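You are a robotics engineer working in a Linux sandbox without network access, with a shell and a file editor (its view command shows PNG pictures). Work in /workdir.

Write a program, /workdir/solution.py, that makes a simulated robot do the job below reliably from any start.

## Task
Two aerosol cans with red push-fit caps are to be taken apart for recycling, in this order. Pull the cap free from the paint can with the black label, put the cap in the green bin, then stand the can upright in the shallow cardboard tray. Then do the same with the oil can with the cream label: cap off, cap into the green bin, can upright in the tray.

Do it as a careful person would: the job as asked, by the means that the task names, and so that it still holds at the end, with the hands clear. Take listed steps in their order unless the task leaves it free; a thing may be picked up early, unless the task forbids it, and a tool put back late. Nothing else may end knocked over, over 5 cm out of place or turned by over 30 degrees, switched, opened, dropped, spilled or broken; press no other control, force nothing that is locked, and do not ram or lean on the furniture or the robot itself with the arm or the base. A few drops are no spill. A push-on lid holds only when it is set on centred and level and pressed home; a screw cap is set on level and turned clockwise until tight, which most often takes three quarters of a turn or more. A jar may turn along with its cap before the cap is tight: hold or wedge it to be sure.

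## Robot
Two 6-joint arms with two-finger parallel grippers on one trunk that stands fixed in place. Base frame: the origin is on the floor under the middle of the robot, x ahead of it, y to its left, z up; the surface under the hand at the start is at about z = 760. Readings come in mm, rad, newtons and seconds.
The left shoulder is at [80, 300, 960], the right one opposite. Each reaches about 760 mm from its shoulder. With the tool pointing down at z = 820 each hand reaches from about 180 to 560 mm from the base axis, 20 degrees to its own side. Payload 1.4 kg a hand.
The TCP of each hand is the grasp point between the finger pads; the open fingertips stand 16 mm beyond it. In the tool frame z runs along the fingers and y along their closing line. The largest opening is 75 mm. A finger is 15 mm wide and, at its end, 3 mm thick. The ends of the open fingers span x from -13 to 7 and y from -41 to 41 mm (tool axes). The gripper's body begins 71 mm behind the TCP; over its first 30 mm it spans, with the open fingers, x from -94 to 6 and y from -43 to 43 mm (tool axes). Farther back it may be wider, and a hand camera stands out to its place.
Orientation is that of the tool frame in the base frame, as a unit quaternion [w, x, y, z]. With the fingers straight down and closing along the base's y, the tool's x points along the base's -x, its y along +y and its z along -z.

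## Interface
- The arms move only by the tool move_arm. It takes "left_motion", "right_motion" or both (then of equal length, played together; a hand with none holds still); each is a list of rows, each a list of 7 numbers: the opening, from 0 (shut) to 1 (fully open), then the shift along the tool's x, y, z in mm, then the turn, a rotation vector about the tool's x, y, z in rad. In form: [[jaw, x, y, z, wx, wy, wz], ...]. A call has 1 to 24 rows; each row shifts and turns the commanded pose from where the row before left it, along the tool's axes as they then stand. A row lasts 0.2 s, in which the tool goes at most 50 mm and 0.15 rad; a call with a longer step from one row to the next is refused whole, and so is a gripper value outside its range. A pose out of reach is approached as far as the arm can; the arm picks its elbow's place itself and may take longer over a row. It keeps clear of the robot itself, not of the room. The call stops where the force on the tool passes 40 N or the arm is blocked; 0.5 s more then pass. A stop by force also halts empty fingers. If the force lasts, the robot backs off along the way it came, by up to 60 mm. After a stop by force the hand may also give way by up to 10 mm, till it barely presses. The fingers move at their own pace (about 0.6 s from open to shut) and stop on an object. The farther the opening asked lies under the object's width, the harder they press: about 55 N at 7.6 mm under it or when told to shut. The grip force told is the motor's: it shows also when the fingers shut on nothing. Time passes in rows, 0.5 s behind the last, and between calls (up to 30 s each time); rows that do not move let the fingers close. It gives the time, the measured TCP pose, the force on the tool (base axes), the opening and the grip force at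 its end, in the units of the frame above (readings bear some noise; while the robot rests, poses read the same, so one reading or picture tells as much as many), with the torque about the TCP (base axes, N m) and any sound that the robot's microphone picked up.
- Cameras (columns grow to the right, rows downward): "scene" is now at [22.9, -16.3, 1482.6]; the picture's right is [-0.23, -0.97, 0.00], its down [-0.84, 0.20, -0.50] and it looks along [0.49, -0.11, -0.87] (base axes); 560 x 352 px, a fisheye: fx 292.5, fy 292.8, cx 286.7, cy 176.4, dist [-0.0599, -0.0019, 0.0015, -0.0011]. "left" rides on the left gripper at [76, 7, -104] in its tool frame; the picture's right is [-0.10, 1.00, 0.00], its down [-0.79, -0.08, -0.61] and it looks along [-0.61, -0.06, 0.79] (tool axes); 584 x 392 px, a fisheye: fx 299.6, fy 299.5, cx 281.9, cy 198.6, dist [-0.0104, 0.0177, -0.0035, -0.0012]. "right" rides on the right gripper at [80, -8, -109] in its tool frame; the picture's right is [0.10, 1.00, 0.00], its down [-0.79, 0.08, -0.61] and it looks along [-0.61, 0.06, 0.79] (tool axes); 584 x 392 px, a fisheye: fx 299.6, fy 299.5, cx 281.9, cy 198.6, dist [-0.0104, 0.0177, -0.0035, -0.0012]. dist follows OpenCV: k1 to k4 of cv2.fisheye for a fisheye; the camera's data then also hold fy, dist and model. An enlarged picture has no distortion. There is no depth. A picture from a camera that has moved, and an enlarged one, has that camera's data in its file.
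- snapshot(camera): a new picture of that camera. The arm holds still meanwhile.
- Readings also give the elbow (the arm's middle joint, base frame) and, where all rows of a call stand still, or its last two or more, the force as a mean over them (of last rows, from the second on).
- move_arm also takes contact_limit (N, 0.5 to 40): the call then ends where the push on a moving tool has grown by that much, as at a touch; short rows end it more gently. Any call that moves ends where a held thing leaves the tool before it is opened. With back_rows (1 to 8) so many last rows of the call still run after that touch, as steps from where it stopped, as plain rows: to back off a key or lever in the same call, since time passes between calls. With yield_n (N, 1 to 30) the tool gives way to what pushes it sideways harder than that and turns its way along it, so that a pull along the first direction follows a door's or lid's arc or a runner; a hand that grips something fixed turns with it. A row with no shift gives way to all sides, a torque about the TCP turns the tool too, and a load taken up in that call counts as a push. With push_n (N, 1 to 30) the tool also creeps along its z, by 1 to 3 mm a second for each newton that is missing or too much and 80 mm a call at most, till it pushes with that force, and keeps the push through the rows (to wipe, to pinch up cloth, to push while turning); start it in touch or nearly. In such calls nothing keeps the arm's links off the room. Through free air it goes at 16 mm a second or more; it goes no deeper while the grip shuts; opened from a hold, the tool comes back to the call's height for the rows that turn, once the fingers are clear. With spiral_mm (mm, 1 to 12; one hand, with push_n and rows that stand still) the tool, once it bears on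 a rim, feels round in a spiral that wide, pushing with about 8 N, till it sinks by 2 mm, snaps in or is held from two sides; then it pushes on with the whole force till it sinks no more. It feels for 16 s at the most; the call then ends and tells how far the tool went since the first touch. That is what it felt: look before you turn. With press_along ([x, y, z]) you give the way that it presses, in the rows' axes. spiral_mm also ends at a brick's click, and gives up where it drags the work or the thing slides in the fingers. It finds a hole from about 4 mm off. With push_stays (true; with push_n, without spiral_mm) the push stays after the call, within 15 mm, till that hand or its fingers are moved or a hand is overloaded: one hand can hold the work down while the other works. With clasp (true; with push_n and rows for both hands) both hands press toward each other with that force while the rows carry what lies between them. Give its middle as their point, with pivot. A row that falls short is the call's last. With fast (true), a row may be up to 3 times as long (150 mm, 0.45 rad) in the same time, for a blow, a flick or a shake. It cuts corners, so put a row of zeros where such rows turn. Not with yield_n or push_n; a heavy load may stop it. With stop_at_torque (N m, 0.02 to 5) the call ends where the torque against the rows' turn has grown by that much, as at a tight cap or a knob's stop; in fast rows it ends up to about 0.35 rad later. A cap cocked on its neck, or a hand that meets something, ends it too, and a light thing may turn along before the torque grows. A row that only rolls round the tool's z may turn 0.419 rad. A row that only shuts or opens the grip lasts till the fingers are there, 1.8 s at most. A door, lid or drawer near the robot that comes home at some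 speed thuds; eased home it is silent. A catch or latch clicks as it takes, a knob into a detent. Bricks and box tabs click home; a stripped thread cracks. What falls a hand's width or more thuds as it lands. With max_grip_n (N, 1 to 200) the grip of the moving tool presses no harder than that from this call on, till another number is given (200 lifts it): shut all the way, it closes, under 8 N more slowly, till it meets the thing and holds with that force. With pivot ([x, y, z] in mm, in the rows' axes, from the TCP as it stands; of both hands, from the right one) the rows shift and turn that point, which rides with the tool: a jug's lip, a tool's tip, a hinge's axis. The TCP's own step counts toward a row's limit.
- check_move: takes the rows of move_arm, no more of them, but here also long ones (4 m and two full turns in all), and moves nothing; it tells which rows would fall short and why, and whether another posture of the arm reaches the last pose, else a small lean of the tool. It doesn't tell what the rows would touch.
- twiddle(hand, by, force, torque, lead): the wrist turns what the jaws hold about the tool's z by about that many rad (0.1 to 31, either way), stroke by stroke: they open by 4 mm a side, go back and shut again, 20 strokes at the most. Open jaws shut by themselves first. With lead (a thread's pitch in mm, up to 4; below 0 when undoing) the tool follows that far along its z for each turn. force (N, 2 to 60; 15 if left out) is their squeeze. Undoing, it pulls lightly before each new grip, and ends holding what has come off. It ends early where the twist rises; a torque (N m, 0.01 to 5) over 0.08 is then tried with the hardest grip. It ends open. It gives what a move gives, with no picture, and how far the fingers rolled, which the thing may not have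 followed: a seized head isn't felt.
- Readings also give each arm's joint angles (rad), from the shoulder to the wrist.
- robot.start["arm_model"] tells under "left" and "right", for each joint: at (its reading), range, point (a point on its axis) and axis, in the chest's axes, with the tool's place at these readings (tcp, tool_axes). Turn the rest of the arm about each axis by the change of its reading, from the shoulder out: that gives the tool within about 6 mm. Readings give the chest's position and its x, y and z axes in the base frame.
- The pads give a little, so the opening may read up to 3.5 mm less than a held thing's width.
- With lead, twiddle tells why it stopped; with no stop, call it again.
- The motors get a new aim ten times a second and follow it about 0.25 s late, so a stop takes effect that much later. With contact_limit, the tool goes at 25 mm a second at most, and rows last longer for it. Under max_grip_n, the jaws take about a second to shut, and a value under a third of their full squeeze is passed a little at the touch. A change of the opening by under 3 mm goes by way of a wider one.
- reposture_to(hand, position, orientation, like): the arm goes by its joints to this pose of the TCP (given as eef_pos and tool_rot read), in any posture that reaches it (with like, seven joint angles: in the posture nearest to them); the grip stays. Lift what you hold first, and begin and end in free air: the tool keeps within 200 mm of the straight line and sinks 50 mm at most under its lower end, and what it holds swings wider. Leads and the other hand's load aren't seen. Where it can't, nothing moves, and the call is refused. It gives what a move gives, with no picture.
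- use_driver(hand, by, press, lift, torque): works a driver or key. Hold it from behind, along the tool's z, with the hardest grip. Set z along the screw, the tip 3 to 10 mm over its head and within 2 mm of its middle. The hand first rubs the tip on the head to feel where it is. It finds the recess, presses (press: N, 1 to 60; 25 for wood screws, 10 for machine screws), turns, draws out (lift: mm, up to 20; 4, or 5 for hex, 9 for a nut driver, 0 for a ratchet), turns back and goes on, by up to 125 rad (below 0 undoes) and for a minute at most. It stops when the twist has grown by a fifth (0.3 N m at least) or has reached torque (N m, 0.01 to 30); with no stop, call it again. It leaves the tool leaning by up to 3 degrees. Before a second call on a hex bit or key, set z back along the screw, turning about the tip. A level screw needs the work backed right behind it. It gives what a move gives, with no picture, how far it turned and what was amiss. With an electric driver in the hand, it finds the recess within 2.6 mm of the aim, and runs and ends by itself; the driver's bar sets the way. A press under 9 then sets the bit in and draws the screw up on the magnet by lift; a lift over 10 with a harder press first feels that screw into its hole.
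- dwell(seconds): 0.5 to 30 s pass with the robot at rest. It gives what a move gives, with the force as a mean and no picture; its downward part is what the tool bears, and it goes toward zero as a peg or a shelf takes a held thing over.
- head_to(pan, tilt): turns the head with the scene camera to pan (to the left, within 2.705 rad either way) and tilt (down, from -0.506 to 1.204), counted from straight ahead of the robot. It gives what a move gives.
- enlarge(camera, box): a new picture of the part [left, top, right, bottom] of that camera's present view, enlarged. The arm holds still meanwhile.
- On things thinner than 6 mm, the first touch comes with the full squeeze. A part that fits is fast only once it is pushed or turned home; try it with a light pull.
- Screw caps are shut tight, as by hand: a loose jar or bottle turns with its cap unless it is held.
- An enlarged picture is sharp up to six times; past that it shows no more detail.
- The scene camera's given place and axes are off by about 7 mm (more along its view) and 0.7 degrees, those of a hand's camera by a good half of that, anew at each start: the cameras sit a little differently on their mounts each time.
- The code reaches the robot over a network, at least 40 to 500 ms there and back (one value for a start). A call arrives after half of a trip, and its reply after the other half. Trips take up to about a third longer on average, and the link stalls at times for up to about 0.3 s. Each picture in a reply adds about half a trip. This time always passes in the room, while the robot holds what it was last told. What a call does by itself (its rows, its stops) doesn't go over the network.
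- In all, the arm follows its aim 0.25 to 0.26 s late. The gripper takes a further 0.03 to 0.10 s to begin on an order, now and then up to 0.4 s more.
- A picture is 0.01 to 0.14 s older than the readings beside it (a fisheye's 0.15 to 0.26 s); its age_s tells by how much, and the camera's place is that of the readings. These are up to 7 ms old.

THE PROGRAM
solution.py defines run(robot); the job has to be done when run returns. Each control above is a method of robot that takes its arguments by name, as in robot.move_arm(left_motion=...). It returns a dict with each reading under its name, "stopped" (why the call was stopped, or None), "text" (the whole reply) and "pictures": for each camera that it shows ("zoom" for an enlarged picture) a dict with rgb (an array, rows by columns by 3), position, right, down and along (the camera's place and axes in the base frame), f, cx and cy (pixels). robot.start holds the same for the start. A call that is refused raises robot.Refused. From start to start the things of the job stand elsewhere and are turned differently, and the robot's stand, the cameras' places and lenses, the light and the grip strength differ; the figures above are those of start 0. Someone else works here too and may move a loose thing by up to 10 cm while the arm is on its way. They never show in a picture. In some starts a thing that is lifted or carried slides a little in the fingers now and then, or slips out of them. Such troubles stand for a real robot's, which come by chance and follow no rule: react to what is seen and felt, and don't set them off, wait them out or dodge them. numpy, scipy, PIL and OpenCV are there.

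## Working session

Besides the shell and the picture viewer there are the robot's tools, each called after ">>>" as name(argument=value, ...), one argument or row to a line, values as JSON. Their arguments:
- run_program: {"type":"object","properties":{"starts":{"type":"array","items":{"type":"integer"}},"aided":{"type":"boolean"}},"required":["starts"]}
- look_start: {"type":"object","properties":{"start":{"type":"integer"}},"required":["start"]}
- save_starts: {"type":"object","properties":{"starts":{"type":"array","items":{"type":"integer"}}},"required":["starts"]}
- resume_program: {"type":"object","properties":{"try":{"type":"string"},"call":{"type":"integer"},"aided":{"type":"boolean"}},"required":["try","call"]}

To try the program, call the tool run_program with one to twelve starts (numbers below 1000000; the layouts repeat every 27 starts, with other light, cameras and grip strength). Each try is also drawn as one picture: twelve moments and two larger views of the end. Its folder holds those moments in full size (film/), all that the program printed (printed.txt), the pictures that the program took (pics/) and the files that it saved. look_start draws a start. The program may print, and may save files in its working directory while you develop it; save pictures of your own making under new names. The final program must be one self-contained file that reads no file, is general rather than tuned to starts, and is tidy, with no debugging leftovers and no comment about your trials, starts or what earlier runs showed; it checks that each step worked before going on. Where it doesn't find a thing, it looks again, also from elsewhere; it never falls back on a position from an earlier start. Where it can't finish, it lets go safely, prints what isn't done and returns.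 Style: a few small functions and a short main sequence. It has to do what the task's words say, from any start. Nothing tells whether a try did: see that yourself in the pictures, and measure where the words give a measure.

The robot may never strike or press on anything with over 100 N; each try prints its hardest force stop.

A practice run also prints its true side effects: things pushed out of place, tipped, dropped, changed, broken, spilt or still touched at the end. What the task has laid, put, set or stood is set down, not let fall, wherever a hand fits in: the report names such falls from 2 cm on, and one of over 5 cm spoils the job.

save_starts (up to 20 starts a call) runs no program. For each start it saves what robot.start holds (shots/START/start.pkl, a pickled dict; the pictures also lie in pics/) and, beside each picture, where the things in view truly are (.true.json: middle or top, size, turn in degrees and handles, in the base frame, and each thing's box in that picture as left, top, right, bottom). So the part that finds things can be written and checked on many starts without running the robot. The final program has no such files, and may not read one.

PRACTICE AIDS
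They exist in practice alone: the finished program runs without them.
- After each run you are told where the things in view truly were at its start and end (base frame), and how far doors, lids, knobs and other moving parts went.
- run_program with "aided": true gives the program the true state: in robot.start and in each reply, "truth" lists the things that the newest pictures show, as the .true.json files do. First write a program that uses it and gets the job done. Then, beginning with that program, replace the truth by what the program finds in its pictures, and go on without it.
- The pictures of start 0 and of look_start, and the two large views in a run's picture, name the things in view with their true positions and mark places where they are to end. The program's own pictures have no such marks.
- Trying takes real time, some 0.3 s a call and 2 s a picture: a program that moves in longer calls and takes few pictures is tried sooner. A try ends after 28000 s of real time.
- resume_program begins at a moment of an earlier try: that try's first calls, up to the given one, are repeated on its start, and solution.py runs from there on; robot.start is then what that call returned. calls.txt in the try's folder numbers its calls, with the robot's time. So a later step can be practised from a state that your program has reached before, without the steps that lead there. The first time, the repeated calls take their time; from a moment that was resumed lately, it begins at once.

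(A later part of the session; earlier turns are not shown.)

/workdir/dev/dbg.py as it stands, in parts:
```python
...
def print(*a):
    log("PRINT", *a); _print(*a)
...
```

>>> run_program(
  starts=[16201,16202,16206,16208,16210,16212,16214,16216,16217,16218,16219,16220],
  aided=false,
)

```text
start 16201: the program ran to its end; ended at 507 s after 224 calls; force stops 0; side effects: none; picture: runs/060_start16201/film.png
truly, at the start (base frame, mm): spray can middle [233.0, -194.0, 849.0], turned -91.0 degrees; lid middle [233.0, -194.0, 933.0], turned -91.0 degrees; bin green top [412.0, -82.0, 764.0], turned 122.0 degrees; small cardboard tray middle [664.0, -359.0, 796.0], turned 67.0 degrees; penetrating oil can middle [663.0, 193.0, 841.0], turned -82.0 degrees; lid middle [663.0, 193.0, 913.0], turned -82.0 degrees; parts bin middle [412.0, -82.0, 822.0], turned 122.0 degrees
truly, at the end (base frame, mm): spray can middle [695.0, -492.0, 853.0], turned -161.0 degrees; lid middle [477.0, -81.0, 790.0], turned -11.0 degrees; small cardboard tray middle [664.0, -358.0, 796.0], turned 67.0 degrees; penetrating oil can middle [715.0, -361.0, 845.0], turned -116.0 degrees; lid middle [366.0, -75.0, 801.0], turned -134.0 degrees
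Both caps are in the bin and both cans stand in the tray.

start 16202: the program ran to its end; ended at 540 s after 212 calls; force stops 0; side effects: none; picture: runs/060_start16202/film.png
truly, at the start (base frame, mm): spray can middle [477.0, -221.0, 849.0], turned -6.0 degrees; lid middle [477.0, -221.0, 933.0], turned -6.0 degrees; bin green top [445.0, -50.0, 764.0], turned 0.0 degrees; small cardboard tray middle [819.0, -144.0, 796.0], turned -47.0 degrees; penetrating oil can middle [581.0, 230.0, 841.0], turned 51.0 degrees; lid middle [581.0, 230.0, 913.0], turned 51.0 degrees; parts bin middle [445.0, -50.0, 822.0], turned 0.0 degrees
truly, at the end (base frame, mm): spray can middle [671.0, -130.0, 853.0], turned 25.0 degrees; lid middle [450.0, -101.0, 796.0], turned -70.0 degrees; small cardboard tray middle [819.0, -144.0, 796.0], turned -47.0 degrees; penetrating oil can middle [754.0, -255.0, 845.0], turned 16.0 degrees; lid middle [413.0, -19.0, 787.0], turned 54.0 degrees
Both caps are in the bin and both cans stand in the tray.

start 16206: the program ran to its end; ended at 515 s after 217 calls; force stops 0; side effects: none; picture: runs/060_start16206/film.png
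truly, at the start (base frame, mm): spray can middle [481.0, -251.0, 849.0], turned 77.0 degrees; lid middle [481.0, -251.0, 933.0], turned 77.0 degrees; bin green top [463.0, -54.0, 764.0], turned 167.0 degrees; small cardboard tray middle [797.0, -221.0, 796.0], turned 98.0 degrees; penetrating oil can middle [589.0, 256.0, 841.0], turned 14.0 degrees; lid middle [589.0, 256.0, 913.0], turned 14.0 degrees; parts bin middle [463.0, -54.0, 822.0], turned 167.0 degrees
truly, at the end (base frame, mm): spray can middle [711.0, -336.0, 853.0], turned 66.0 degrees; lid middle [443.0, 16.0, 790.0], turned 52.0 degrees; small cardboard tray middle [797.0, -221.0, 796.0], turned 98.0 degrees; penetrating oil can middle [692.0, -219.0, 845.0], turned -16.0 degrees; lid middle [452.0, -78.0, 796.0], turned 103.0 degrees
Both caps are in the bin and both cans stand in the tray.

start 16208: the program ran to its end; ended at 477 s after 185 calls; force stops 0; side effects: none; picture: runs/060_start16208/film.png
truly, at the start (base frame, mm): spray can middle [308.0, -563.0, 849.0], turned -50.0 degrees; lid middle [308.0, -563.0, 933.0], turned -50.0 degrees; bin green top [369.0, -222.0, 764.0], turned 18.0 degrees; small cardboard tray middle [777.0, -393.0, 796.0], turned 87.0 degrees; penetrating oil can middle [458.0, 12.0, 841.0], turned -121.0 degrees; lid middle [458.0, 12.0, 913.0], turned -121.0 degrees; parts bin middle [369.0, -222.0, 822.0], turned 18.0 degrees
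truly, at the end (base frame, mm): spray can middle [668.0, -441.0, 853.0], turned -50.0 degrees; lid middle [311.0, -161.0, 790.0], turned 7.0 degrees; bin green top [369.0, -222.0, 764.0], turned 18.0 degrees; small cardboard tray middle [777.0, -393.0, 796.0], turned 87.0 degrees; penetrating oil can middle [681.0, -309.0, 845.0], turned 177.0 degrees; lid middle [348.0, -272.0, 787.0], turned -130.0 degrees
Both caps are in the bin and both cans stand in the tray.

start 16210: the program ran to its end; ended at 430 s after 187 calls; force stops 0; side effects: none; picture: runs/060_start16210/film.png
truly, at the start (base frame, mm): spray can middle [395.0, -459.0, 849.0], turned 36.0 degrees; lid middle [395.0, -459.0, 933.0], turned 36.0 degrees; bin green top [380.0, -239.0, 764.0], turned 178.0 degrees; small cardboard tray middle [710.0, -39.0, 796.0], turned -5.0 degrees; penetrating oil can middle [425.0, 55.0, 841.0], turned -41.0 degrees; lid middle [425.0, 55.0, 913.0], turned -41.0 degrees; parts bin middle [380.0, -239.0, 822.0], turned 178.0 degrees
truly, at the end (base frame, mm): spray can middle [602.0, -131.0, 853.0], turned 35.0 degrees; lid middle [350.0, -176.0, 790.0], turned 54.0 degrees; bin green top [384.0, -237.0, 764.0], turned 178.0 degrees; small cardboard tray middle [710.0, -39.0, 796.0], turned -5.0 degrees; penetrating oil can middle [613.0, -10.0, 845.0], turned -140.0 degrees; lid middle [348.0, -264.0, 787.0], turned -94.0 degrees
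Both caps are in the bin and both cans stand in the tray.

start 16212: the program ran to its end; ended at 421 s after 187 calls; force stops 0; side effects: none; picture: runs/060_start16212/film.png
truly, at the start (base frame, mm): spray can middle [536.0, -138.0, 849.0], turned -110.0 degrees; lid middle [536.0, -138.0, 933.0], turned -110.0 degrees; bin green top [420.0, 88.0, 764.0], turned -19.0 degrees; small cardboard tray middle [740.0, 163.0, 796.0], turned -90.0 degrees; penetrating oil can middle [459.0, 427.0, 841.0], turned -97.0 degrees; lid middle [459.0, 427.0, 913.0], turned -97.0 degrees; parts bin middle [420.0, 88.0, 822.0], turned -19.0 degrees
truly, at the end (base frame, mm): spray can middle [620.0, 36.0, 853.0], turned -118.0 degrees; lid middle [442.0, 131.0, 797.0], turned -131.0 degrees; small cardboard tray middle [740.0, 163.0, 796.0], turned -90.0 degrees; penetrating oil can middle [645.0, 260.0, 845.0], turned -111.0 degrees; lid middle [377.0, 72.0, 787.0], turned -126.0 degrees
Both caps are in the bin and both cans stand in the tray.

start 16214: the program ran to its end; ended at 501 s after 210 calls; force stops 0; side effects: none; picture: runs/060_start16214/film.png
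truly, at the start (base frame, mm): spray can middle [344.0, -201.0, 849.0], turned 155.0 degrees; lid middle [344.0, -201.0, 933.0], turned 155.0 degrees; bin green top [477.0, 78.0, 764.0], turned 123.0 degrees; small cardboard tray middle [749.0, -292.0, 796.0], turned 141.0 degrees; penetrating oil can middle [612.0, 214.0, 841.0], turned -71.0 degrees; lid middle [612.0, 214.0, 913.0], turned -71.0 degrees; parts bin middle [477.0, 78.0, 822.0], turned 123.0 degrees
truly, at the end (base frame, mm): spray can middle [630.0, -325.0, 853.0], turned 106.0 degrees; lid middle [404.0, 46.0, 790.0], turned 177.0 degrees; bin green top [477.0, 78.0, 764.0], turned 123.0 degrees; small cardboard tray middle [749.0, -292.0, 796.0], turned 141.0 degrees; penetrating oil can middle [682.0, -216.0, 845.0], turned 142.0 degrees; lid middle [495.0, 132.0, 787.0], turned -113.0 degrees
the paint can slipped out of the left hand
Both caps are in the bin and both cans stand in the tray.

start 16216: the program ran to its end; ended at 493 s after 215 calls; force stops 0; side effects: none; picture: runs/060_start16216/film.png
truly, at the start (base frame, mm): spray can middle [337.0, -168.0, 849.0], turned 146.0 degrees; lid middle [337.0, -168.0, 933.0], turned 146.0 degrees; bin green top [533.0, 41.0, 764.0], turned 125.0 degrees; small cardboard tray middle [771.0, -204.0, 796.0], turned -139.0 degrees; penetrating oil can middle [779.0, 334.0, 841.0], turned 131.0 degrees; lid middle [779.0, 334.0, 913.0], turned 131.0 degrees; parts bin middle [533.0, 41.0, 822.0], turned 125.0 degrees
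truly, at the end (base frame, mm): spray can middle [678.0, -248.0, 853.0], turned 164.0 degrees; lid middle [488.0, 48.0, 790.0], turned 68.0 degrees; small cardboard tray middle [772.0, -204.0, 796.0], turned -139.0 degrees; penetrating oil can middle [599.0, -183.0, 845.0], turned -31.0 degrees; lid middle [586.0, 80.0, 797.0], turned 14.0 degrees
Both caps are in the bin and both cans stand in the tray.

start 16217: the program ran to its end; ended at 448 s after 182 calls; force stops 0; side effects: none; picture: runs/060_start16217/film.png
truly, at the start (base frame, mm): spray can middle [570.0, -270.0, 849.0], turned -130.0 degrees; lid middle [570.0, -270.0, 933.0], turned -130.0 degrees; bin green top [401.0, -56.0, 764.0], turned 178.0 degrees; small cardboard tray middle [797.0, 54.0, 796.0], turned -162.0 degrees; penetrating oil can middle [356.0, 144.0, 841.0], turned -158.0 degrees; lid middle [356.0, 144.0, 913.0], turned -158.0 degrees; parts bin middle [401.0, -56.0, 822.0], turned 178.0 degrees
truly, at the end (base frame, mm): spray can middle [699.0, -95.0, 853.0], turned -117.0 degrees; lid middle [405.0, -1.0, 796.0], turned -124.0 degrees; bin green top [402.0, -54.0, 764.0], turned 178.0 degrees; small cardboard tray middle [797.0, 54.0, 796.0], turned -162.0 degrees; penetrating oil can middle [658.0, 122.0, 845.0], turned -121.0 degrees; lid middle [365.0, -81.0, 787.0], turned -119.0 degrees
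Both caps are in the bin and both cans stand in the tray.

start 16218: the program ran to its end; ended at 453 s after 190 calls; force stops 0; side effects: none; picture: runs/060_start16218/film.png
truly, at the start (base frame, mm): spray can middle [437.0, -199.0, 849.0], turned -3.0 degrees; lid middle [437.0, -199.0, 933.0], turned -3.0 degrees; bin green top [450.0, -11.0, 764.0], turned 0.0 degrees; small cardboard tray middle [740.0, -11.0, 796.0], turned -90.0 degrees; penetrating oil can middle [435.0, 201.0, 841.0], turned -151.0 degrees; lid middle [435.0, 201.0, 913.0], turned -151.0 degrees; parts bin middle [450.0, -11.0, 822.0], turned 0.0 degrees
truly, at the end (base frame, mm): spray can middle [642.0, -116.0, 853.0], turned -23.0 degrees; lid middle [414.0, 56.0, 790.0], turned -18.0 degrees; bin green top [450.0, -11.0, 764.0], turned 0.0 degrees; small cardboard tray middle [740.0, -11.0, 796.0], turned -90.0 degrees; penetrating oil can middle [659.0, 118.0, 845.0], turned -154.0 degrees; lid middle [415.0, -50.0, 787.0], turned -138.0 degrees
Both caps are in the bin and both cans stand in the tray.

start 16219: the program ran to its end; ended at 523 s after 215 calls; force stops 0; side effects: none; picture: runs/060_start16219/film.png
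truly, at the start (base frame, mm): spray can middle [413.0, -241.0, 849.0], turned 28.0 degrees; lid middle [413.0, -241.0, 933.0], turned 28.0 degrees; small cardboard tray middle [790.0, 46.0, 796.0], turned -90.0 degrees; penetrating oil can middle [550.0, 218.0, 841.0], turned 0.0 degrees; lid middle [550.0, 218.0, 913.0], turned 0.0 degrees; parts bin middle [500.0, 46.0, 822.0], turned 0.0 degrees
truly, at the end (base frame, mm): spray can middle [674.0, -83.0, 853.0], turned 20.0 degrees; lid middle [465.0, 4.0, 790.0], turned 23.0 degrees; small cardboard tray middle [790.0, 46.0, 796.0], turned -90.0 degrees; penetrating oil can middle [672.0, 161.0, 845.0], turned 0.0 degrees; lid middle [465.0, 93.0, 787.0], turned 35.0 degrees
the oil can slipped out of the left hand
Both caps are in the bin and both cans stand in the tray.

start 16220: the program ran to its end; ended at 457 s after 184 calls; force stops 0; side effects: none; picture: runs/060_start16220/film.png
truly, at the start (base frame, mm): spray can middle [359.0, -81.0, 849.0], turned -94.0 degrees; lid middle [359.0, -81.0, 933.0], turned -94.0 degrees; small cardboard tray middle [777.0, 27.0, 796.0], turned -164.0 degrees; penetrating oil can middle [466.0, 378.0, 841.0], turned -65.0 degrees; lid middle [466.0, 378.0, 913.0], turned -65.0 degrees; parts bin middle [450.0, 97.0, 822.0], turned 0.0 degrees
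truly, at the end (base frame, mm): spray can middle [675.0, -118.0, 853.0], turned -119.0 degrees; lid middle [414.0, 61.0, 790.0], turned -118.0 degrees; small cardboard tray middle [777.0, 27.0, 796.0], turned -164.0 degrees; penetrating oil can middle [674.0, 130.0, 845.0], turned -128.0 degrees; lid middle [419.0, 158.0, 787.0], turned -69.0 degrees
Both caps are in the bin and both cans stand in the tray.
```

```bash
cd /workdir/dev; cat > chk2.py <<'EOF'
import numpy as np
R={16201:((664,-358,67),(412,-82,122),[(695,-492),(715,-361)],[(477,-81),(366,-75)]),
16202:((819,-144,-47),(445,-50,0),[(671,-130),(754,-255)],[(450,-101),(413,-19)]),
16206:((797,-221,98),(463,-54,167),[(711,-336),(692,-219)],[(443,16),(452,-78)]),
16208:((777,-393,87),(369,-222,18),[(668,-441),(681,-309)],[(311,-161),(348,-272)]),
16210:((710,-39,-5),(384,-237,178),[(602,-131),(613,-10)],[(350,-176),(348,-264)]),
16212:((740,163,-90),(420,88,-19),[(620,36),(645,260)],[(442,131),(377,72)]),
16214:((749,-292,141),(477,78,123),[(630,-325),(682,-216)],[(404,46),(495,132)]),
16216:((772,-204,-139),(533,41,125),[(678,-248),(599,-183)],[(488,48),(586,80)]),
16217:((797,54,-162),(402,-54,178),[(699,-95),(658,122)],[(405,-1),(365,-81)]),
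16218:((740,-11,-90),(450,-11,0),[(642,-116),(659,118)],[(414,56),(415,-50)]),
16219:((790,46,-90),(500,46,0),[(674,-83),(672,161)],[(465,4),(465,93)]),
16220:((777,27,-164),(450,97,0),[(675,-118),(674,130)],[(414,61),(419,158)])}
def depth(b,p,half):
    a=np.radians(b[2]); d=np.subtract(p,b[:2]); l=[d@[np.cos(a),np.sin(a)],d@[-np.sin(a),np.cos(a)]]
    return int(np.min(np.subtract(half,np.abs(l))))
for s,(t,b,cans,caps) in R.items(): print(s,'can axis inside tray edge',[depth(t,p,(192,192)) for p in cans],'cap inside bin edge',[depth(b,p,(75,117)) for p in caps])
EOF
python chk2.py; python - <<'EOF'
import cv2,glob,numpy as np
ims=[]
for d in sorted(glob.glob('/workdir/runs/060_*')):
    im=cv2.resize(cv2.imread(sorted(glob.glob(d+'/film/*.png'))[-1]),(480,300)); cv2.putText(im,d[-5:],(5,45),0,.7,(0,255,255),2); ims.append(im)
cv2.imwrite('/workdir/pics/a.png',np.vstack([np.hstack(ims[i:i+4]) for i in (0,4,8)]))
EOF
```

```text
16201 can axis inside tray edge [80, 143] cap inside bin edge [41, 44]
16202 can axis inside tray edge [80, 68] cap inside bin edge [66, 43]
16206 can axis inside tray edge [90, 88] cap inside bin edge [39, 69]
16208 can axis inside tray edge [85, 91] cap inside bin edge [38, 39]
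16210 can axis inside tray edge [90, 92] cap inside bin edge [38, 39]
16212 can axis inside tray edge [65, 95] cap inside bin edge [68, 39]
16214 can axis inside tray edge [91, 92] cap inside bin edge [38, 39]
16216 can axis inside tray edge [92, 62] cap inside bin edge [43, 51]
16217 can axis inside tray edge [52, 80] cap inside bin edge [63, 38]
16218 can axis inside tray edge [87, 63] cap inside bin edge [39, 40]
16219 can axis inside tray edge [63, 74] cap inside bin edge [40, 40]
16220 can axis inside tray edge [53, 64] cap inside bin edge [39, 44]
```

View /workdir/pics/a.png

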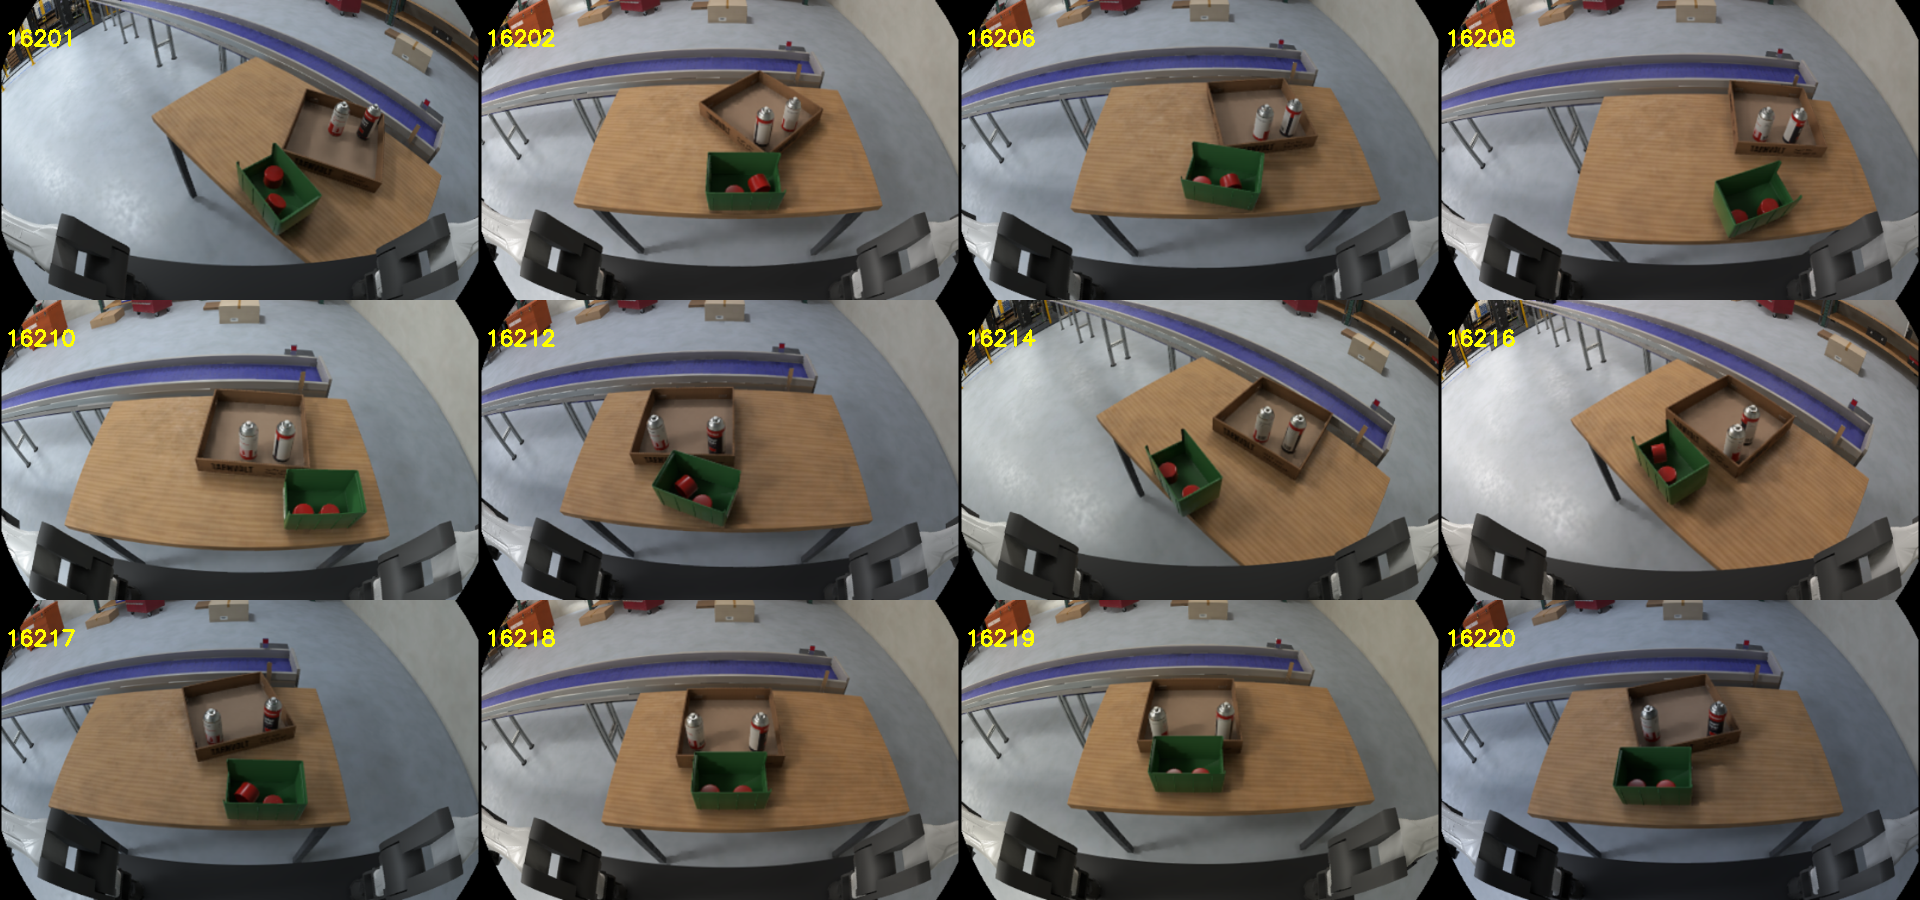

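View /workdir/runs/060_start16214/film.png

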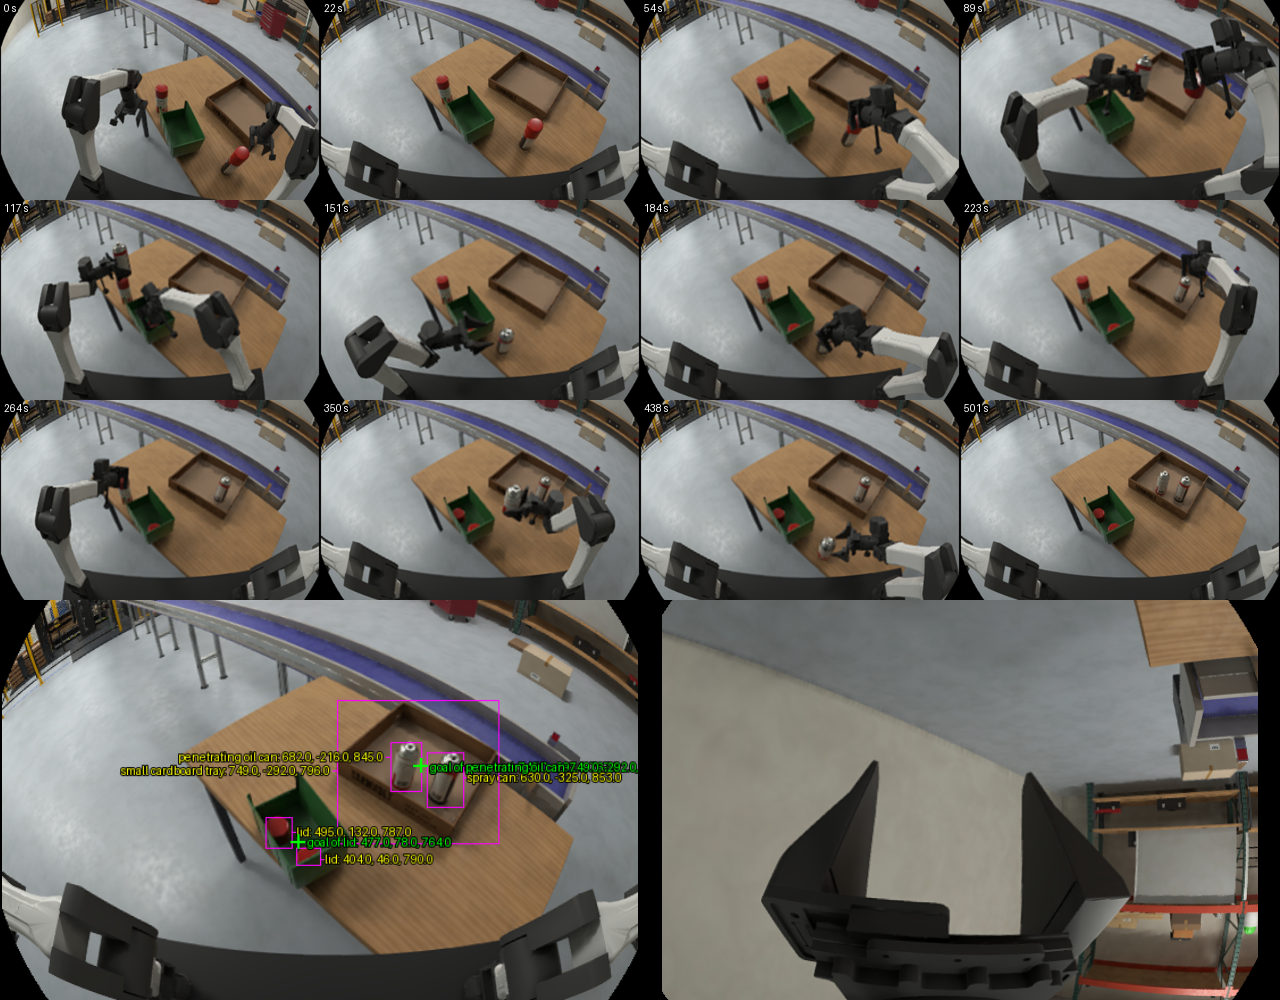

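View /workdir/runs/060_start16219/film.png

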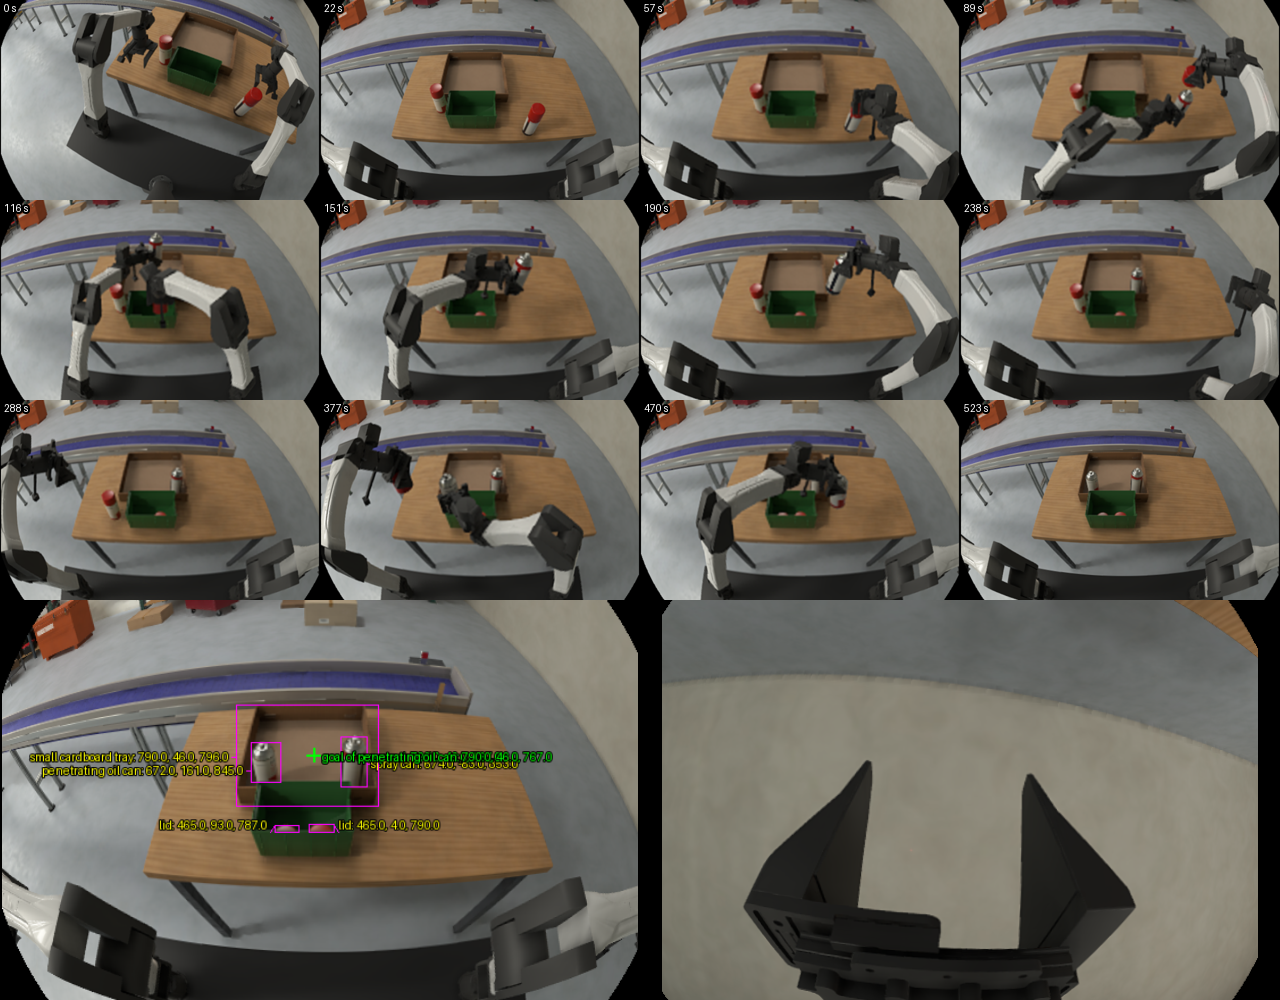

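>>> run_program(
  starts=[16221,16222,16223,16224,16225,16226,24300,24303,24304,24305,24307,24309],
  aided=false,
)

```text
start 16221: the program ran to its end; ended at 437 s after 189 calls; force stops 0; side effects: none; picture: runs/061_start16221/film.png
truly, at the start (base frame, mm): spray can middle [515.0, -90.0, 849.0], turned 99.0 degrees; lid middle [515.0, -90.0, 933.0], turned 99.0 degrees; bin green top [400.0, 157.0, 764.0], turned 0.0 degrees; small cardboard tray middle [690.0, 157.0, 796.0], turned -90.0 degrees; penetrating oil can middle [318.0, 476.0, 841.0], turned -11.0 degrees; lid middle [318.0, 476.0, 913.0], turned -11.0 degrees; parts bin middle [400.0, 157.0, 822.0], turned 0.0 degrees
truly, at the end (base frame, mm): spray can middle [660.0, 268.0, 853.0], turned 131.0 degrees; lid middle [365.0, 226.0, 790.0], turned 109.0 degrees; small cardboard tray middle [690.0, 157.0, 796.0], turned -90.0 degrees; penetrating oil can middle [631.0, 72.0, 845.0], turned -130.0 degrees; lid middle [364.0, 135.0, 787.0], turned -66.0 degrees
Both caps are in the bin and both cans stand in the tray.

start 16222: the program ran to its end; ended at 468 s after 196 calls; force stops 0; side effects: none; picture: runs/061_start16222/film.png
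truly, at the start (base frame, mm): spray can middle [464.0, -359.0, 849.0], turned 155.0 degrees; lid middle [464.0, -359.0, 933.0], turned 155.0 degrees; bin green top [430.0, 33.0, 764.0], turned 6.0 degrees; small cardboard tray middle [784.0, -26.0, 796.0], turned 72.0 degrees; penetrating oil can middle [506.0, 281.0, 841.0], turned 166.0 degrees; lid middle [506.0, 281.0, 913.0], turned 166.0 degrees; parts bin middle [430.0, 33.0, 822.0], turned 6.0 degrees
truly, at the end (base frame, mm): spray can middle [705.0, -127.0, 853.0], turned -178.0 degrees; lid middle [434.0, -23.0, 797.0], turned 101.0 degrees; small cardboard tray middle [784.0, -26.0, 796.0], turned 72.0 degrees; penetrating oil can middle [695.0, 113.0, 845.0], turned 161.0 degrees; lid middle [392.0, 49.0, 787.0], turned 163.0 degrees
Both caps are in the bin and both cans stand in the tray.

start 16223: the program ran to its end; ended at 435 s after 183 calls; force stops 0; side effects: none; picture: runs/061_start16223/film.png
truly, at the start (base frame, mm): spray can middle [495.0, -218.0, 849.0], turned -154.0 degrees; lid middle [495.0, -218.0, 933.0], turned -154.0 degrees; bin green top [411.0, 52.0, 764.0], turned 14.0 degrees; small cardboard tray middle [794.0, 37.0, 796.0], turned 107.0 degrees; penetrating oil can middle [470.0, 238.0, 841.0], turned -105.0 degrees; lid middle [470.0, 238.0, 913.0], turned -105.0 degrees; parts bin middle [411.0, 52.0, 822.0], turned 14.0 degrees
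truly, at the end (base frame, mm): spray can middle [695.0, -125.0, 853.0], turned -174.0 degrees; lid middle [366.0, 104.0, 790.0], turned -163.0 degrees; small cardboard tray middle [794.0, 37.0, 796.0], turned 107.0 degrees; penetrating oil can middle [714.0, 137.0, 845.0], turned -117.0 degrees; lid middle [384.0, 22.0, 787.0], turned -105.0 degrees
Both caps are in the bin and both cans stand in the tray.

start 16224: the program ran to its end; ended at 487 s after 220 calls; force stops 0; side effects: none; picture: runs/061_start16224/film.png
truly, at the start (base frame, mm): spray can middle [399.0, -431.0, 849.0], turned -40.0 degrees; lid middle [399.0, -431.0, 933.0], turned -40.0 degrees; bin green top [478.0, -121.0, 764.0], turned 16.0 degrees; small cardboard tray middle [828.0, -173.0, 796.0], turned 170.0 degrees; penetrating oil can middle [550.0, 201.0, 841.0], turned -56.0 degrees; lid middle [550.0, 201.0, 913.0], turned -56.0 degrees; parts bin middle [478.0, -121.0, 822.0], turned 16.0 degrees
truly, at the end (base frame, mm): spray can middle [684.0, -267.0, 853.0], turned 47.0 degrees; lid middle [432.0, -80.0, 790.0], turned 13.0 degrees; bin green top [478.0, -121.0, 764.0], turned 16.0 degrees; small cardboard tray middle [828.0, -173.0, 796.0], turned 170.0 degrees; penetrating oil can middle [720.0, -4.0, 845.0], turned -15.0 degrees; lid middle [479.0, -152.0, 797.0], turned -71.0 degrees
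the paint can slipped out of the right hand
the paint can has parted from its cap
Both caps are in the bin and both cans stand in the tray.

start 16225: the program ran to its end; ended at 454 s after 187 calls; force stops 0; side effects: none; picture: runs/061_start16225/film.png
truly, at the start (base frame, mm): spray can middle [480.0, -367.0, 849.0], turned -45.0 degrees; lid middle [480.0, -367.0, 933.0], turned -45.0 degrees; bin green top [443.0, -50.0, 764.0], turned 0.0 degrees; small cardboard tray middle [787.0, -52.0, 796.0], turned -24.0 degrees; penetrating oil can middle [556.0, 281.0, 841.0], turned 95.0 degrees; lid middle [556.0, 281.0, 913.0], turned 95.0 degrees; parts bin middle [443.0, -50.0, 822.0], turned 0.0 degrees
truly, at the end (base frame, mm): spray can middle [657.0, -103.0, 853.0], turned 9.0 degrees; lid middle [448.0, -105.0, 797.0], turned -65.0 degrees; small cardboard tray middle [787.0, -52.0, 796.0], turned -25.0 degrees; penetrating oil can middle [706.0, 118.0, 845.0], turned 102.0 degrees; lid middle [407.0, -21.0, 787.0], turned 98.0 degrees
Both caps are in the bin and both cans stand in the tray.

start 16226: the program ran to its end; ended at 446 s after 183 calls; force stops 0; side effects: none; picture: runs/061_start16226/film.png
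truly, at the start (base frame, mm): spray can middle [445.0, -393.0, 849.0], turned -79.0 degrees; lid middle [445.0, -393.0, 933.0], turned -79.0 degrees; bin green top [355.0, -142.0, 764.0], turned 13.0 degrees; small cardboard tray middle [761.0, -6.0, 796.0], turned 78.0 degrees; penetrating oil can middle [367.0, 209.0, 841.0], turned 19.0 degrees; lid middle [367.0, 209.0, 913.0], turned 19.0 degrees; parts bin middle [355.0, -142.0, 822.0], turned 13.0 degrees
truly, at the end (base frame, mm): spray can middle [638.0, -71.0, 853.0], turned -58.0 degrees; lid middle [308.0, -77.0, 790.0], turned -41.0 degrees; bin green top [358.0, -140.0, 764.0], turned 13.0 degrees; small cardboard tray middle [761.0, -6.0, 796.0], turned 78.0 degrees; penetrating oil can middle [661.0, 126.0, 845.0], turned 23.0 degrees; lid middle [331.0, -184.0, 787.0], turned 52.0 degrees
Both caps are in the bin and both cans stand in the tray.

start 24300: the program ran to its end; ended at 436 s after 182 calls; force stops 0; side effects: none; picture: runs/061_start24300/film.png
truly, at the start (base frame, mm): spray can middle [431.0, -304.0, 849.0], turned -13.0 degrees; lid middle [431.0, -304.0, 933.0], turned -13.0 degrees; small cardboard tray middle [792.0, -72.0, 796.0], turned -76.0 degrees; penetrating oil can middle [443.0, 337.0, 841.0], turned -128.0 degrees; lid middle [443.0, 337.0, 913.0], turned -128.0 degrees; parts bin middle [442.0, -6.0, 822.0], turned 174.0 degrees
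truly, at the end (base frame, mm): spray can middle [714.0, -203.0, 853.0], turned -23.0 degrees; lid middle [444.0, -55.0, 797.0], turned -74.0 degrees; bin green top [442.0, -6.0, 764.0], turned 174.0 degrees; small cardboard tray middle [792.0, -72.0, 796.0], turned -76.0 degrees; penetrating oil can middle [675.0, 17.0, 845.0], turned -152.0 degrees; lid middle [413.0, 30.0, 787.0], turned -148.0 degrees
Both caps are in the bin and both cans stand in the tray.

start 24303: the program ran to its end; ended at 456 s after 184 calls; force stops 0; side effects: none; picture: runs/061_start24303/film.png
truly, at the start (base frame, mm): spray can middle [490.0, -426.0, 849.0], turned 175.0 degrees; lid middle [490.0, -426.0, 933.0], turned 175.0 degrees; bin green top [359.0, -134.0, 764.0], turned 161.0 degrees; small cardboard tray middle [776.0, -143.0, 796.0], turned -10.0 degrees; penetrating oil can middle [461.0, 182.0, 841.0], turned 43.0 degrees; lid middle [461.0, 182.0, 913.0], turned 43.0 degrees
truly, at the end (base frame, mm): spray can middle [657.0, -213.0, 853.0], turned -176.0 degrees; lid middle [348.0, -77.0, 805.0], turned -175.0 degrees; bin green top [359.0, -134.0, 764.0], turned 161.0 degrees; small cardboard tray middle [776.0, -143.0, 796.0], turned -10.0 degrees; penetrating oil can middle [678.0, 6.0, 845.0], turned 48.0 degrees; lid middle [306.0, -178.0, 787.0], turned 61.0 degrees
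Both caps are in the bin and both cans stand in the tray.

start 24304: the program ran to its end; ended at 454 s after 189 calls; force stops 0; side effects: none; picture: runs/061_start24304/film.png
truly, at the start (base frame, mm): spray can middle [374.0, -166.0, 849.0], turned -25.0 degrees; lid middle [374.0, -166.0, 933.0], turned -25.0 degrees; bin green top [390.0, 113.0, 764.0], turned 180.0 degrees; small cardboard tray middle [750.0, 100.0, 796.0], turned -90.0 degrees; penetrating oil can middle [502.0, 309.0, 841.0], turned -168.0 degrees; lid middle [502.0, 309.0, 913.0], turned -168.0 degrees; parts bin middle [390.0, 113.0, 822.0], turned 180.0 degrees
truly, at the end (base frame, mm): spray can middle [634.0, -19.0, 853.0], turned -60.0 degrees; lid middle [355.0, 177.0, 790.0], turned -58.0 degrees; bin green top [391.0, 113.0, 764.0], turned 180.0 degrees; small cardboard tray middle [750.0, 100.0, 796.0], turned -90.0 degrees; penetrating oil can middle [665.0, 212.0, 845.0], turned 167.0 degrees; lid middle [357.0, 91.0, 787.0], turned -166.0 degrees
Both caps are in the bin and both cans stand in the tray.

start 24305: the program ran to its end; ended at 492 s after 195 calls; force stops 0; side effects: none; picture: runs/061_start24305/film.png
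truly, at the start (base frame, mm): spray can middle [491.0, -541.0, 849.0], turned 62.0 degrees; lid middle [491.0, -541.0, 933.0], turned 62.0 degrees; bin green top [416.0, -173.0, 764.0], turned -5.0 degrees; small cardboard tray middle [781.0, -177.0, 796.0], turned 170.0 degrees; penetrating oil can middle [541.0, 153.0, 841.0], turned -36.0 degrees; lid middle [541.0, 153.0, 913.0], turned -36.0 degrees
truly, at the end (base frame, mm): spray can middle [665.0, -250.0, 853.0], turned 120.0 degrees; lid middle [382.0, -244.0, 790.0], turned 110.0 degrees; small cardboard tray middle [781.0, -177.0, 796.0], turned 170.0 degrees; penetrating oil can middle [680.0, -29.0, 845.0], turned -4.0 degrees; lid middle [387.0, -172.0, 787.0], turned -9.0 degrees
Both caps are in the bin and both cans stand in the tray.

start 24307: the program ran to its end; ended at 443 s after 178 calls; force stops 0; side effects: none; picture: runs/061_start24307/film.png
truly, at the start (base frame, mm): spray can middle [680.0, 139.0, 849.0], turned -73.0 degrees; lid middle [680.0, 139.0, 933.0], turned -73.0 degrees; bin green top [404.0, 305.0, 764.0], turned 45.0 degrees; small cardboard tray middle [656.0, 536.0, 796.0], turned -57.0 degrees; penetrating oil can middle [206.0, 566.0, 841.0], turned -3.0 degrees; lid middle [206.0, 566.0, 913.0], turned -3.0 degrees; parts bin middle [404.0, 305.0, 822.0], turned 45.0 degrees
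truly, at the end (base frame, mm): spray can middle [572.0, 588.0, 853.0], turned -17.0 degrees; lid middle [442.0, 224.0, 790.0], turned 3.0 degrees; small cardboard tray middle [656.0, 536.0, 796.0], turned -57.0 degrees; penetrating oil can middle [647.0, 433.0, 845.0], turned -50.0 degrees; lid middle [375.0, 289.0, 787.0], turned 1.0 degrees
Both caps are in the bin and both cans stand in the tray.

start 24309: the program ran to its end; ended at 471 s after 195 calls; force stops 0; side effects: none; picture: runs/061_start24309/film.png
truly, at the start (base frame, mm): spray can middle [487.0, -458.0, 849.0], turned 40.0 degrees; lid middle [487.0, -458.0, 933.0], turned 40.0 degrees; bin green top [405.0, -114.0, 764.0], turned 171.0 degrees; small cardboard tray middle [761.0, -85.0, 796.0], turned -88.0 degrees; penetrating oil can middle [387.0, 106.0, 841.0], turned 171.0 degrees; lid middle [387.0, 106.0, 913.0], turned 171.0 degrees; parts bin middle [405.0, -114.0, 822.0], turned 171.0 degrees
truly, at the end (base frame, mm): spray can middle [634.0, -232.0, 853.0], turned 63.0 degrees; lid middle [377.0, -57.0, 790.0], turned 49.0 degrees; bin green top [405.0, -114.0, 764.0], turned 170.0 degrees; small cardboard tray middle [761.0, -85.0, 796.0], turned -88.0 degrees; penetrating oil can middle [671.0, 25.0, 845.0], turned 160.0 degrees; lid middle [362.0, -169.0, 787.0], turned -163.0 degrees
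Both caps are in the bin and both cans stand in the tray.
```

>>> run_program(
  starts=[24311,24313,24315],
  aided=false,
)

```text
start 24311: the program ran to its end; ended at 451 s after 183 calls; force stops 0; side effects: none; picture: runs/062_start24311/film.png
truly, at the start (base frame, mm): spray can middle [364.0, -223.0, 849.0], turned 25.0 degrees; lid middle [364.0, -223.0, 933.0], turned 25.0 degrees; bin green top [390.0, 133.0, 764.0], turned 9.0 degrees; small cardboard tray middle [754.0, 19.0, 796.0], turned 73.0 degrees; penetrating oil can middle [501.0, 397.0, 841.0], turned 19.0 degrees; lid middle [501.0, 397.0, 913.0], turned 19.0 degrees; parts bin middle [390.0, 133.0, 822.0], turned 9.0 degrees
truly, at the end (base frame, mm): spray can middle [619.0, -51.0, 853.0], turned 74.0 degrees; lid middle [351.0, 201.0, 790.0], turned -2.0 degrees; bin green top [391.0, 134.0, 764.0], turned 8.0 degrees; small cardboard tray middle [754.0, 19.0, 796.0], turned 73.0 degrees; penetrating oil can middle [661.0, 175.0, 845.0], turned -28.0 degrees; lid middle [363.0, 121.0, 787.0], turned 6.0 degrees
Both caps are in the bin and both cans stand in the tray.

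start 24313: the program ran to its end; ended at 434 s after 194 calls; force stops 0; side effects: none; picture: runs/062_start24313/film.png
truly, at the start (base frame, mm): spray can middle [414.0, -401.0, 849.0], turned -39.0 degrees; lid middle [414.0, -401.0, 933.0], turned -39.0 degrees; bin green top [435.0, -121.0, 764.0], turned 169.0 degrees; small cardboard tray middle [802.0, -152.0, 796.0], turned -91.0 degrees; penetrating oil can middle [498.0, 199.0, 841.0], turned -100.0 degrees; lid middle [498.0, 199.0, 913.0], turned -100.0 degrees; parts bin middle [435.0, -121.0, 822.0], turned 169.0 degrees
truly, at the end (base frame, mm): spray can middle [682.0, -262.0, 853.0], turned -9.0 degrees; lid middle [421.0, -51.0, 790.0], turned -56.0 degrees; bin green top [437.0, -121.0, 764.0], turned 169.0 degrees; small cardboard tray middle [802.0, -152.0, 796.0], turned -91.0 degrees; penetrating oil can middle [677.0, -21.0, 845.0], turned -102.0 degrees; lid middle [396.0, -149.0, 787.0], turned -107.0 degrees
the paint can slipped out of the right hand
the left arm stopped: stopped in row 1 (right hand): the held thing left the tool; the commanded pose is now the measured one
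the paint can has parted from its cap
Both caps are in the bin and both cans stand in the tray.

start 24315: the program ran to its end; ended at 459 s after 189 calls; force stops 0; side effects: none; picture: runs/062_start24315/film.png
truly, at the start (base frame, mm): spray can middle [411.0, -249.0, 849.0], turned 47.0 degrees; lid middle [411.0, -249.0, 933.0], turned 47.0 degrees; bin green top [378.0, 50.0, 764.0], turned 0.0 degrees; small cardboard tray middle [706.0, -16.0, 796.0], turned 101.0 degrees; penetrating oil can middle [428.0, 333.0, 841.0], turned -9.0 degrees; lid middle [428.0, 333.0, 913.0], turned -9.0 degrees; parts bin middle [378.0, 50.0, 822.0], turned 0.0 degrees
truly, at the end (base frame, mm): spray can middle [612.0, -144.0, 853.0], turned 35.0 degrees; lid middle [342.0, -16.0, 790.0], turned 43.0 degrees; bin green top [378.0, 50.0, 764.0], turned 0.0 degrees; small cardboard tray middle [706.0, -16.0, 796.0], turned 101.0 degrees; penetrating oil can middle [578.0, 73.0, 845.0], turned -60.0 degrees; lid middle [342.0, 78.0, 787.0], turned -25.0 degrees
Both caps are in the bin and both cans stand in the tray.
```

```bash
cd /workdir; md5sum solution.py; wc -l solution.py; ls -d runs/061_* runs/062_*; ls runs/061_start16224 runs/061_start16224/film; cat dev/chk2.py
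```

```text
c5c72476ba1876c6b106a13cb0eff05f  solution.py
1522 solution.py
runs/061_start16221
runs/061_start16222
runs/061_start16223
runs/061_start16224
runs/061_start16225
runs/061_start16226
runs/061_start24300
runs/061_start24303
runs/061_start24304
runs/061_start24305
runs/061_start24307
runs/061_start24309
runs/062_start24311
runs/062_start24313
runs/062_start24315
runs/061_start16224:
calls.txt
film
film.png
pics
printed.txt
solution.py

runs/061_start16224/film:
00_0s.png
01_22s.png
02_54s.png
03_80s.png
04_105s.png
05_129s.png
06_174s.png
07_210s.png
08_262s.png
09_330s.png
10_434s.png
11_487s.png
import numpy as np
R={16201:((664,-358,67),(412,-82,122),[(695,-492),(715,-361)],[(477,-81),(366,-75)]),
16202:((819,-144,-47),(445,-50,0),[(671,-130),(754,-255)],[(450,-101),(413,-19)]),
16206:((797,-221,98),(463,-54,167),[(711,-336),(692,-219)],[(443,16),(452,-78)]),
16208:((777,-393,87),(369,-222,18),[(668,-441),(681,-309)],[(311,-161),(348,-272)]),
16210:((710,-39,-5),(384,-237,178),[(602,-131),(613,-10)],[(350,-176),(348,-264)]),
16212:((740,163,-90),(420,88,-19),[(620,36),(645,260)],[(442,131),(377,72)]),
16214:((749,-292,141),(477,78,123),[(630,-325),(682,-216)],[(404,46),(495,132)]),
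16216:((772,-204,-139),(533,41,125),[(678,-248),(599,-183)],[(488,48),(586,80)]),
16217:((797,54,-162),(402,-54,178),[(699,-95),(658,122)],[(405,-1),(365,-81)]),
16218:((740,-11,-90),(450,-11,0),[(642,-116),(659,118)],[(414,56),(415,-50)]),
16219:((790,46,-90),(500,46,0),[(674,-83),(672,161)],[(465,4),(465,93)]),
16220:((777,27,-164),(450,97,0),[(675,-118),(674,130)],[(414,61),(419,158)])}
def depth(b,p,half):
    a=np.radians(b[2]); d=np.subtract(p,b[:2]); l=[d@[np.cos(a),np.sin(a)],d@[-np.sin(a),np.cos(a)]]
    return int(np.min(np.subtract(half,np.abs(l))))
for s,(t,b,cans,caps) in R.items(): print(s,'can axis inside tray edge',[depth(t,p,(192,192)) for p in cans],'cap inside bin edge',[depth(b,p,(75,117)) for p in caps])
```

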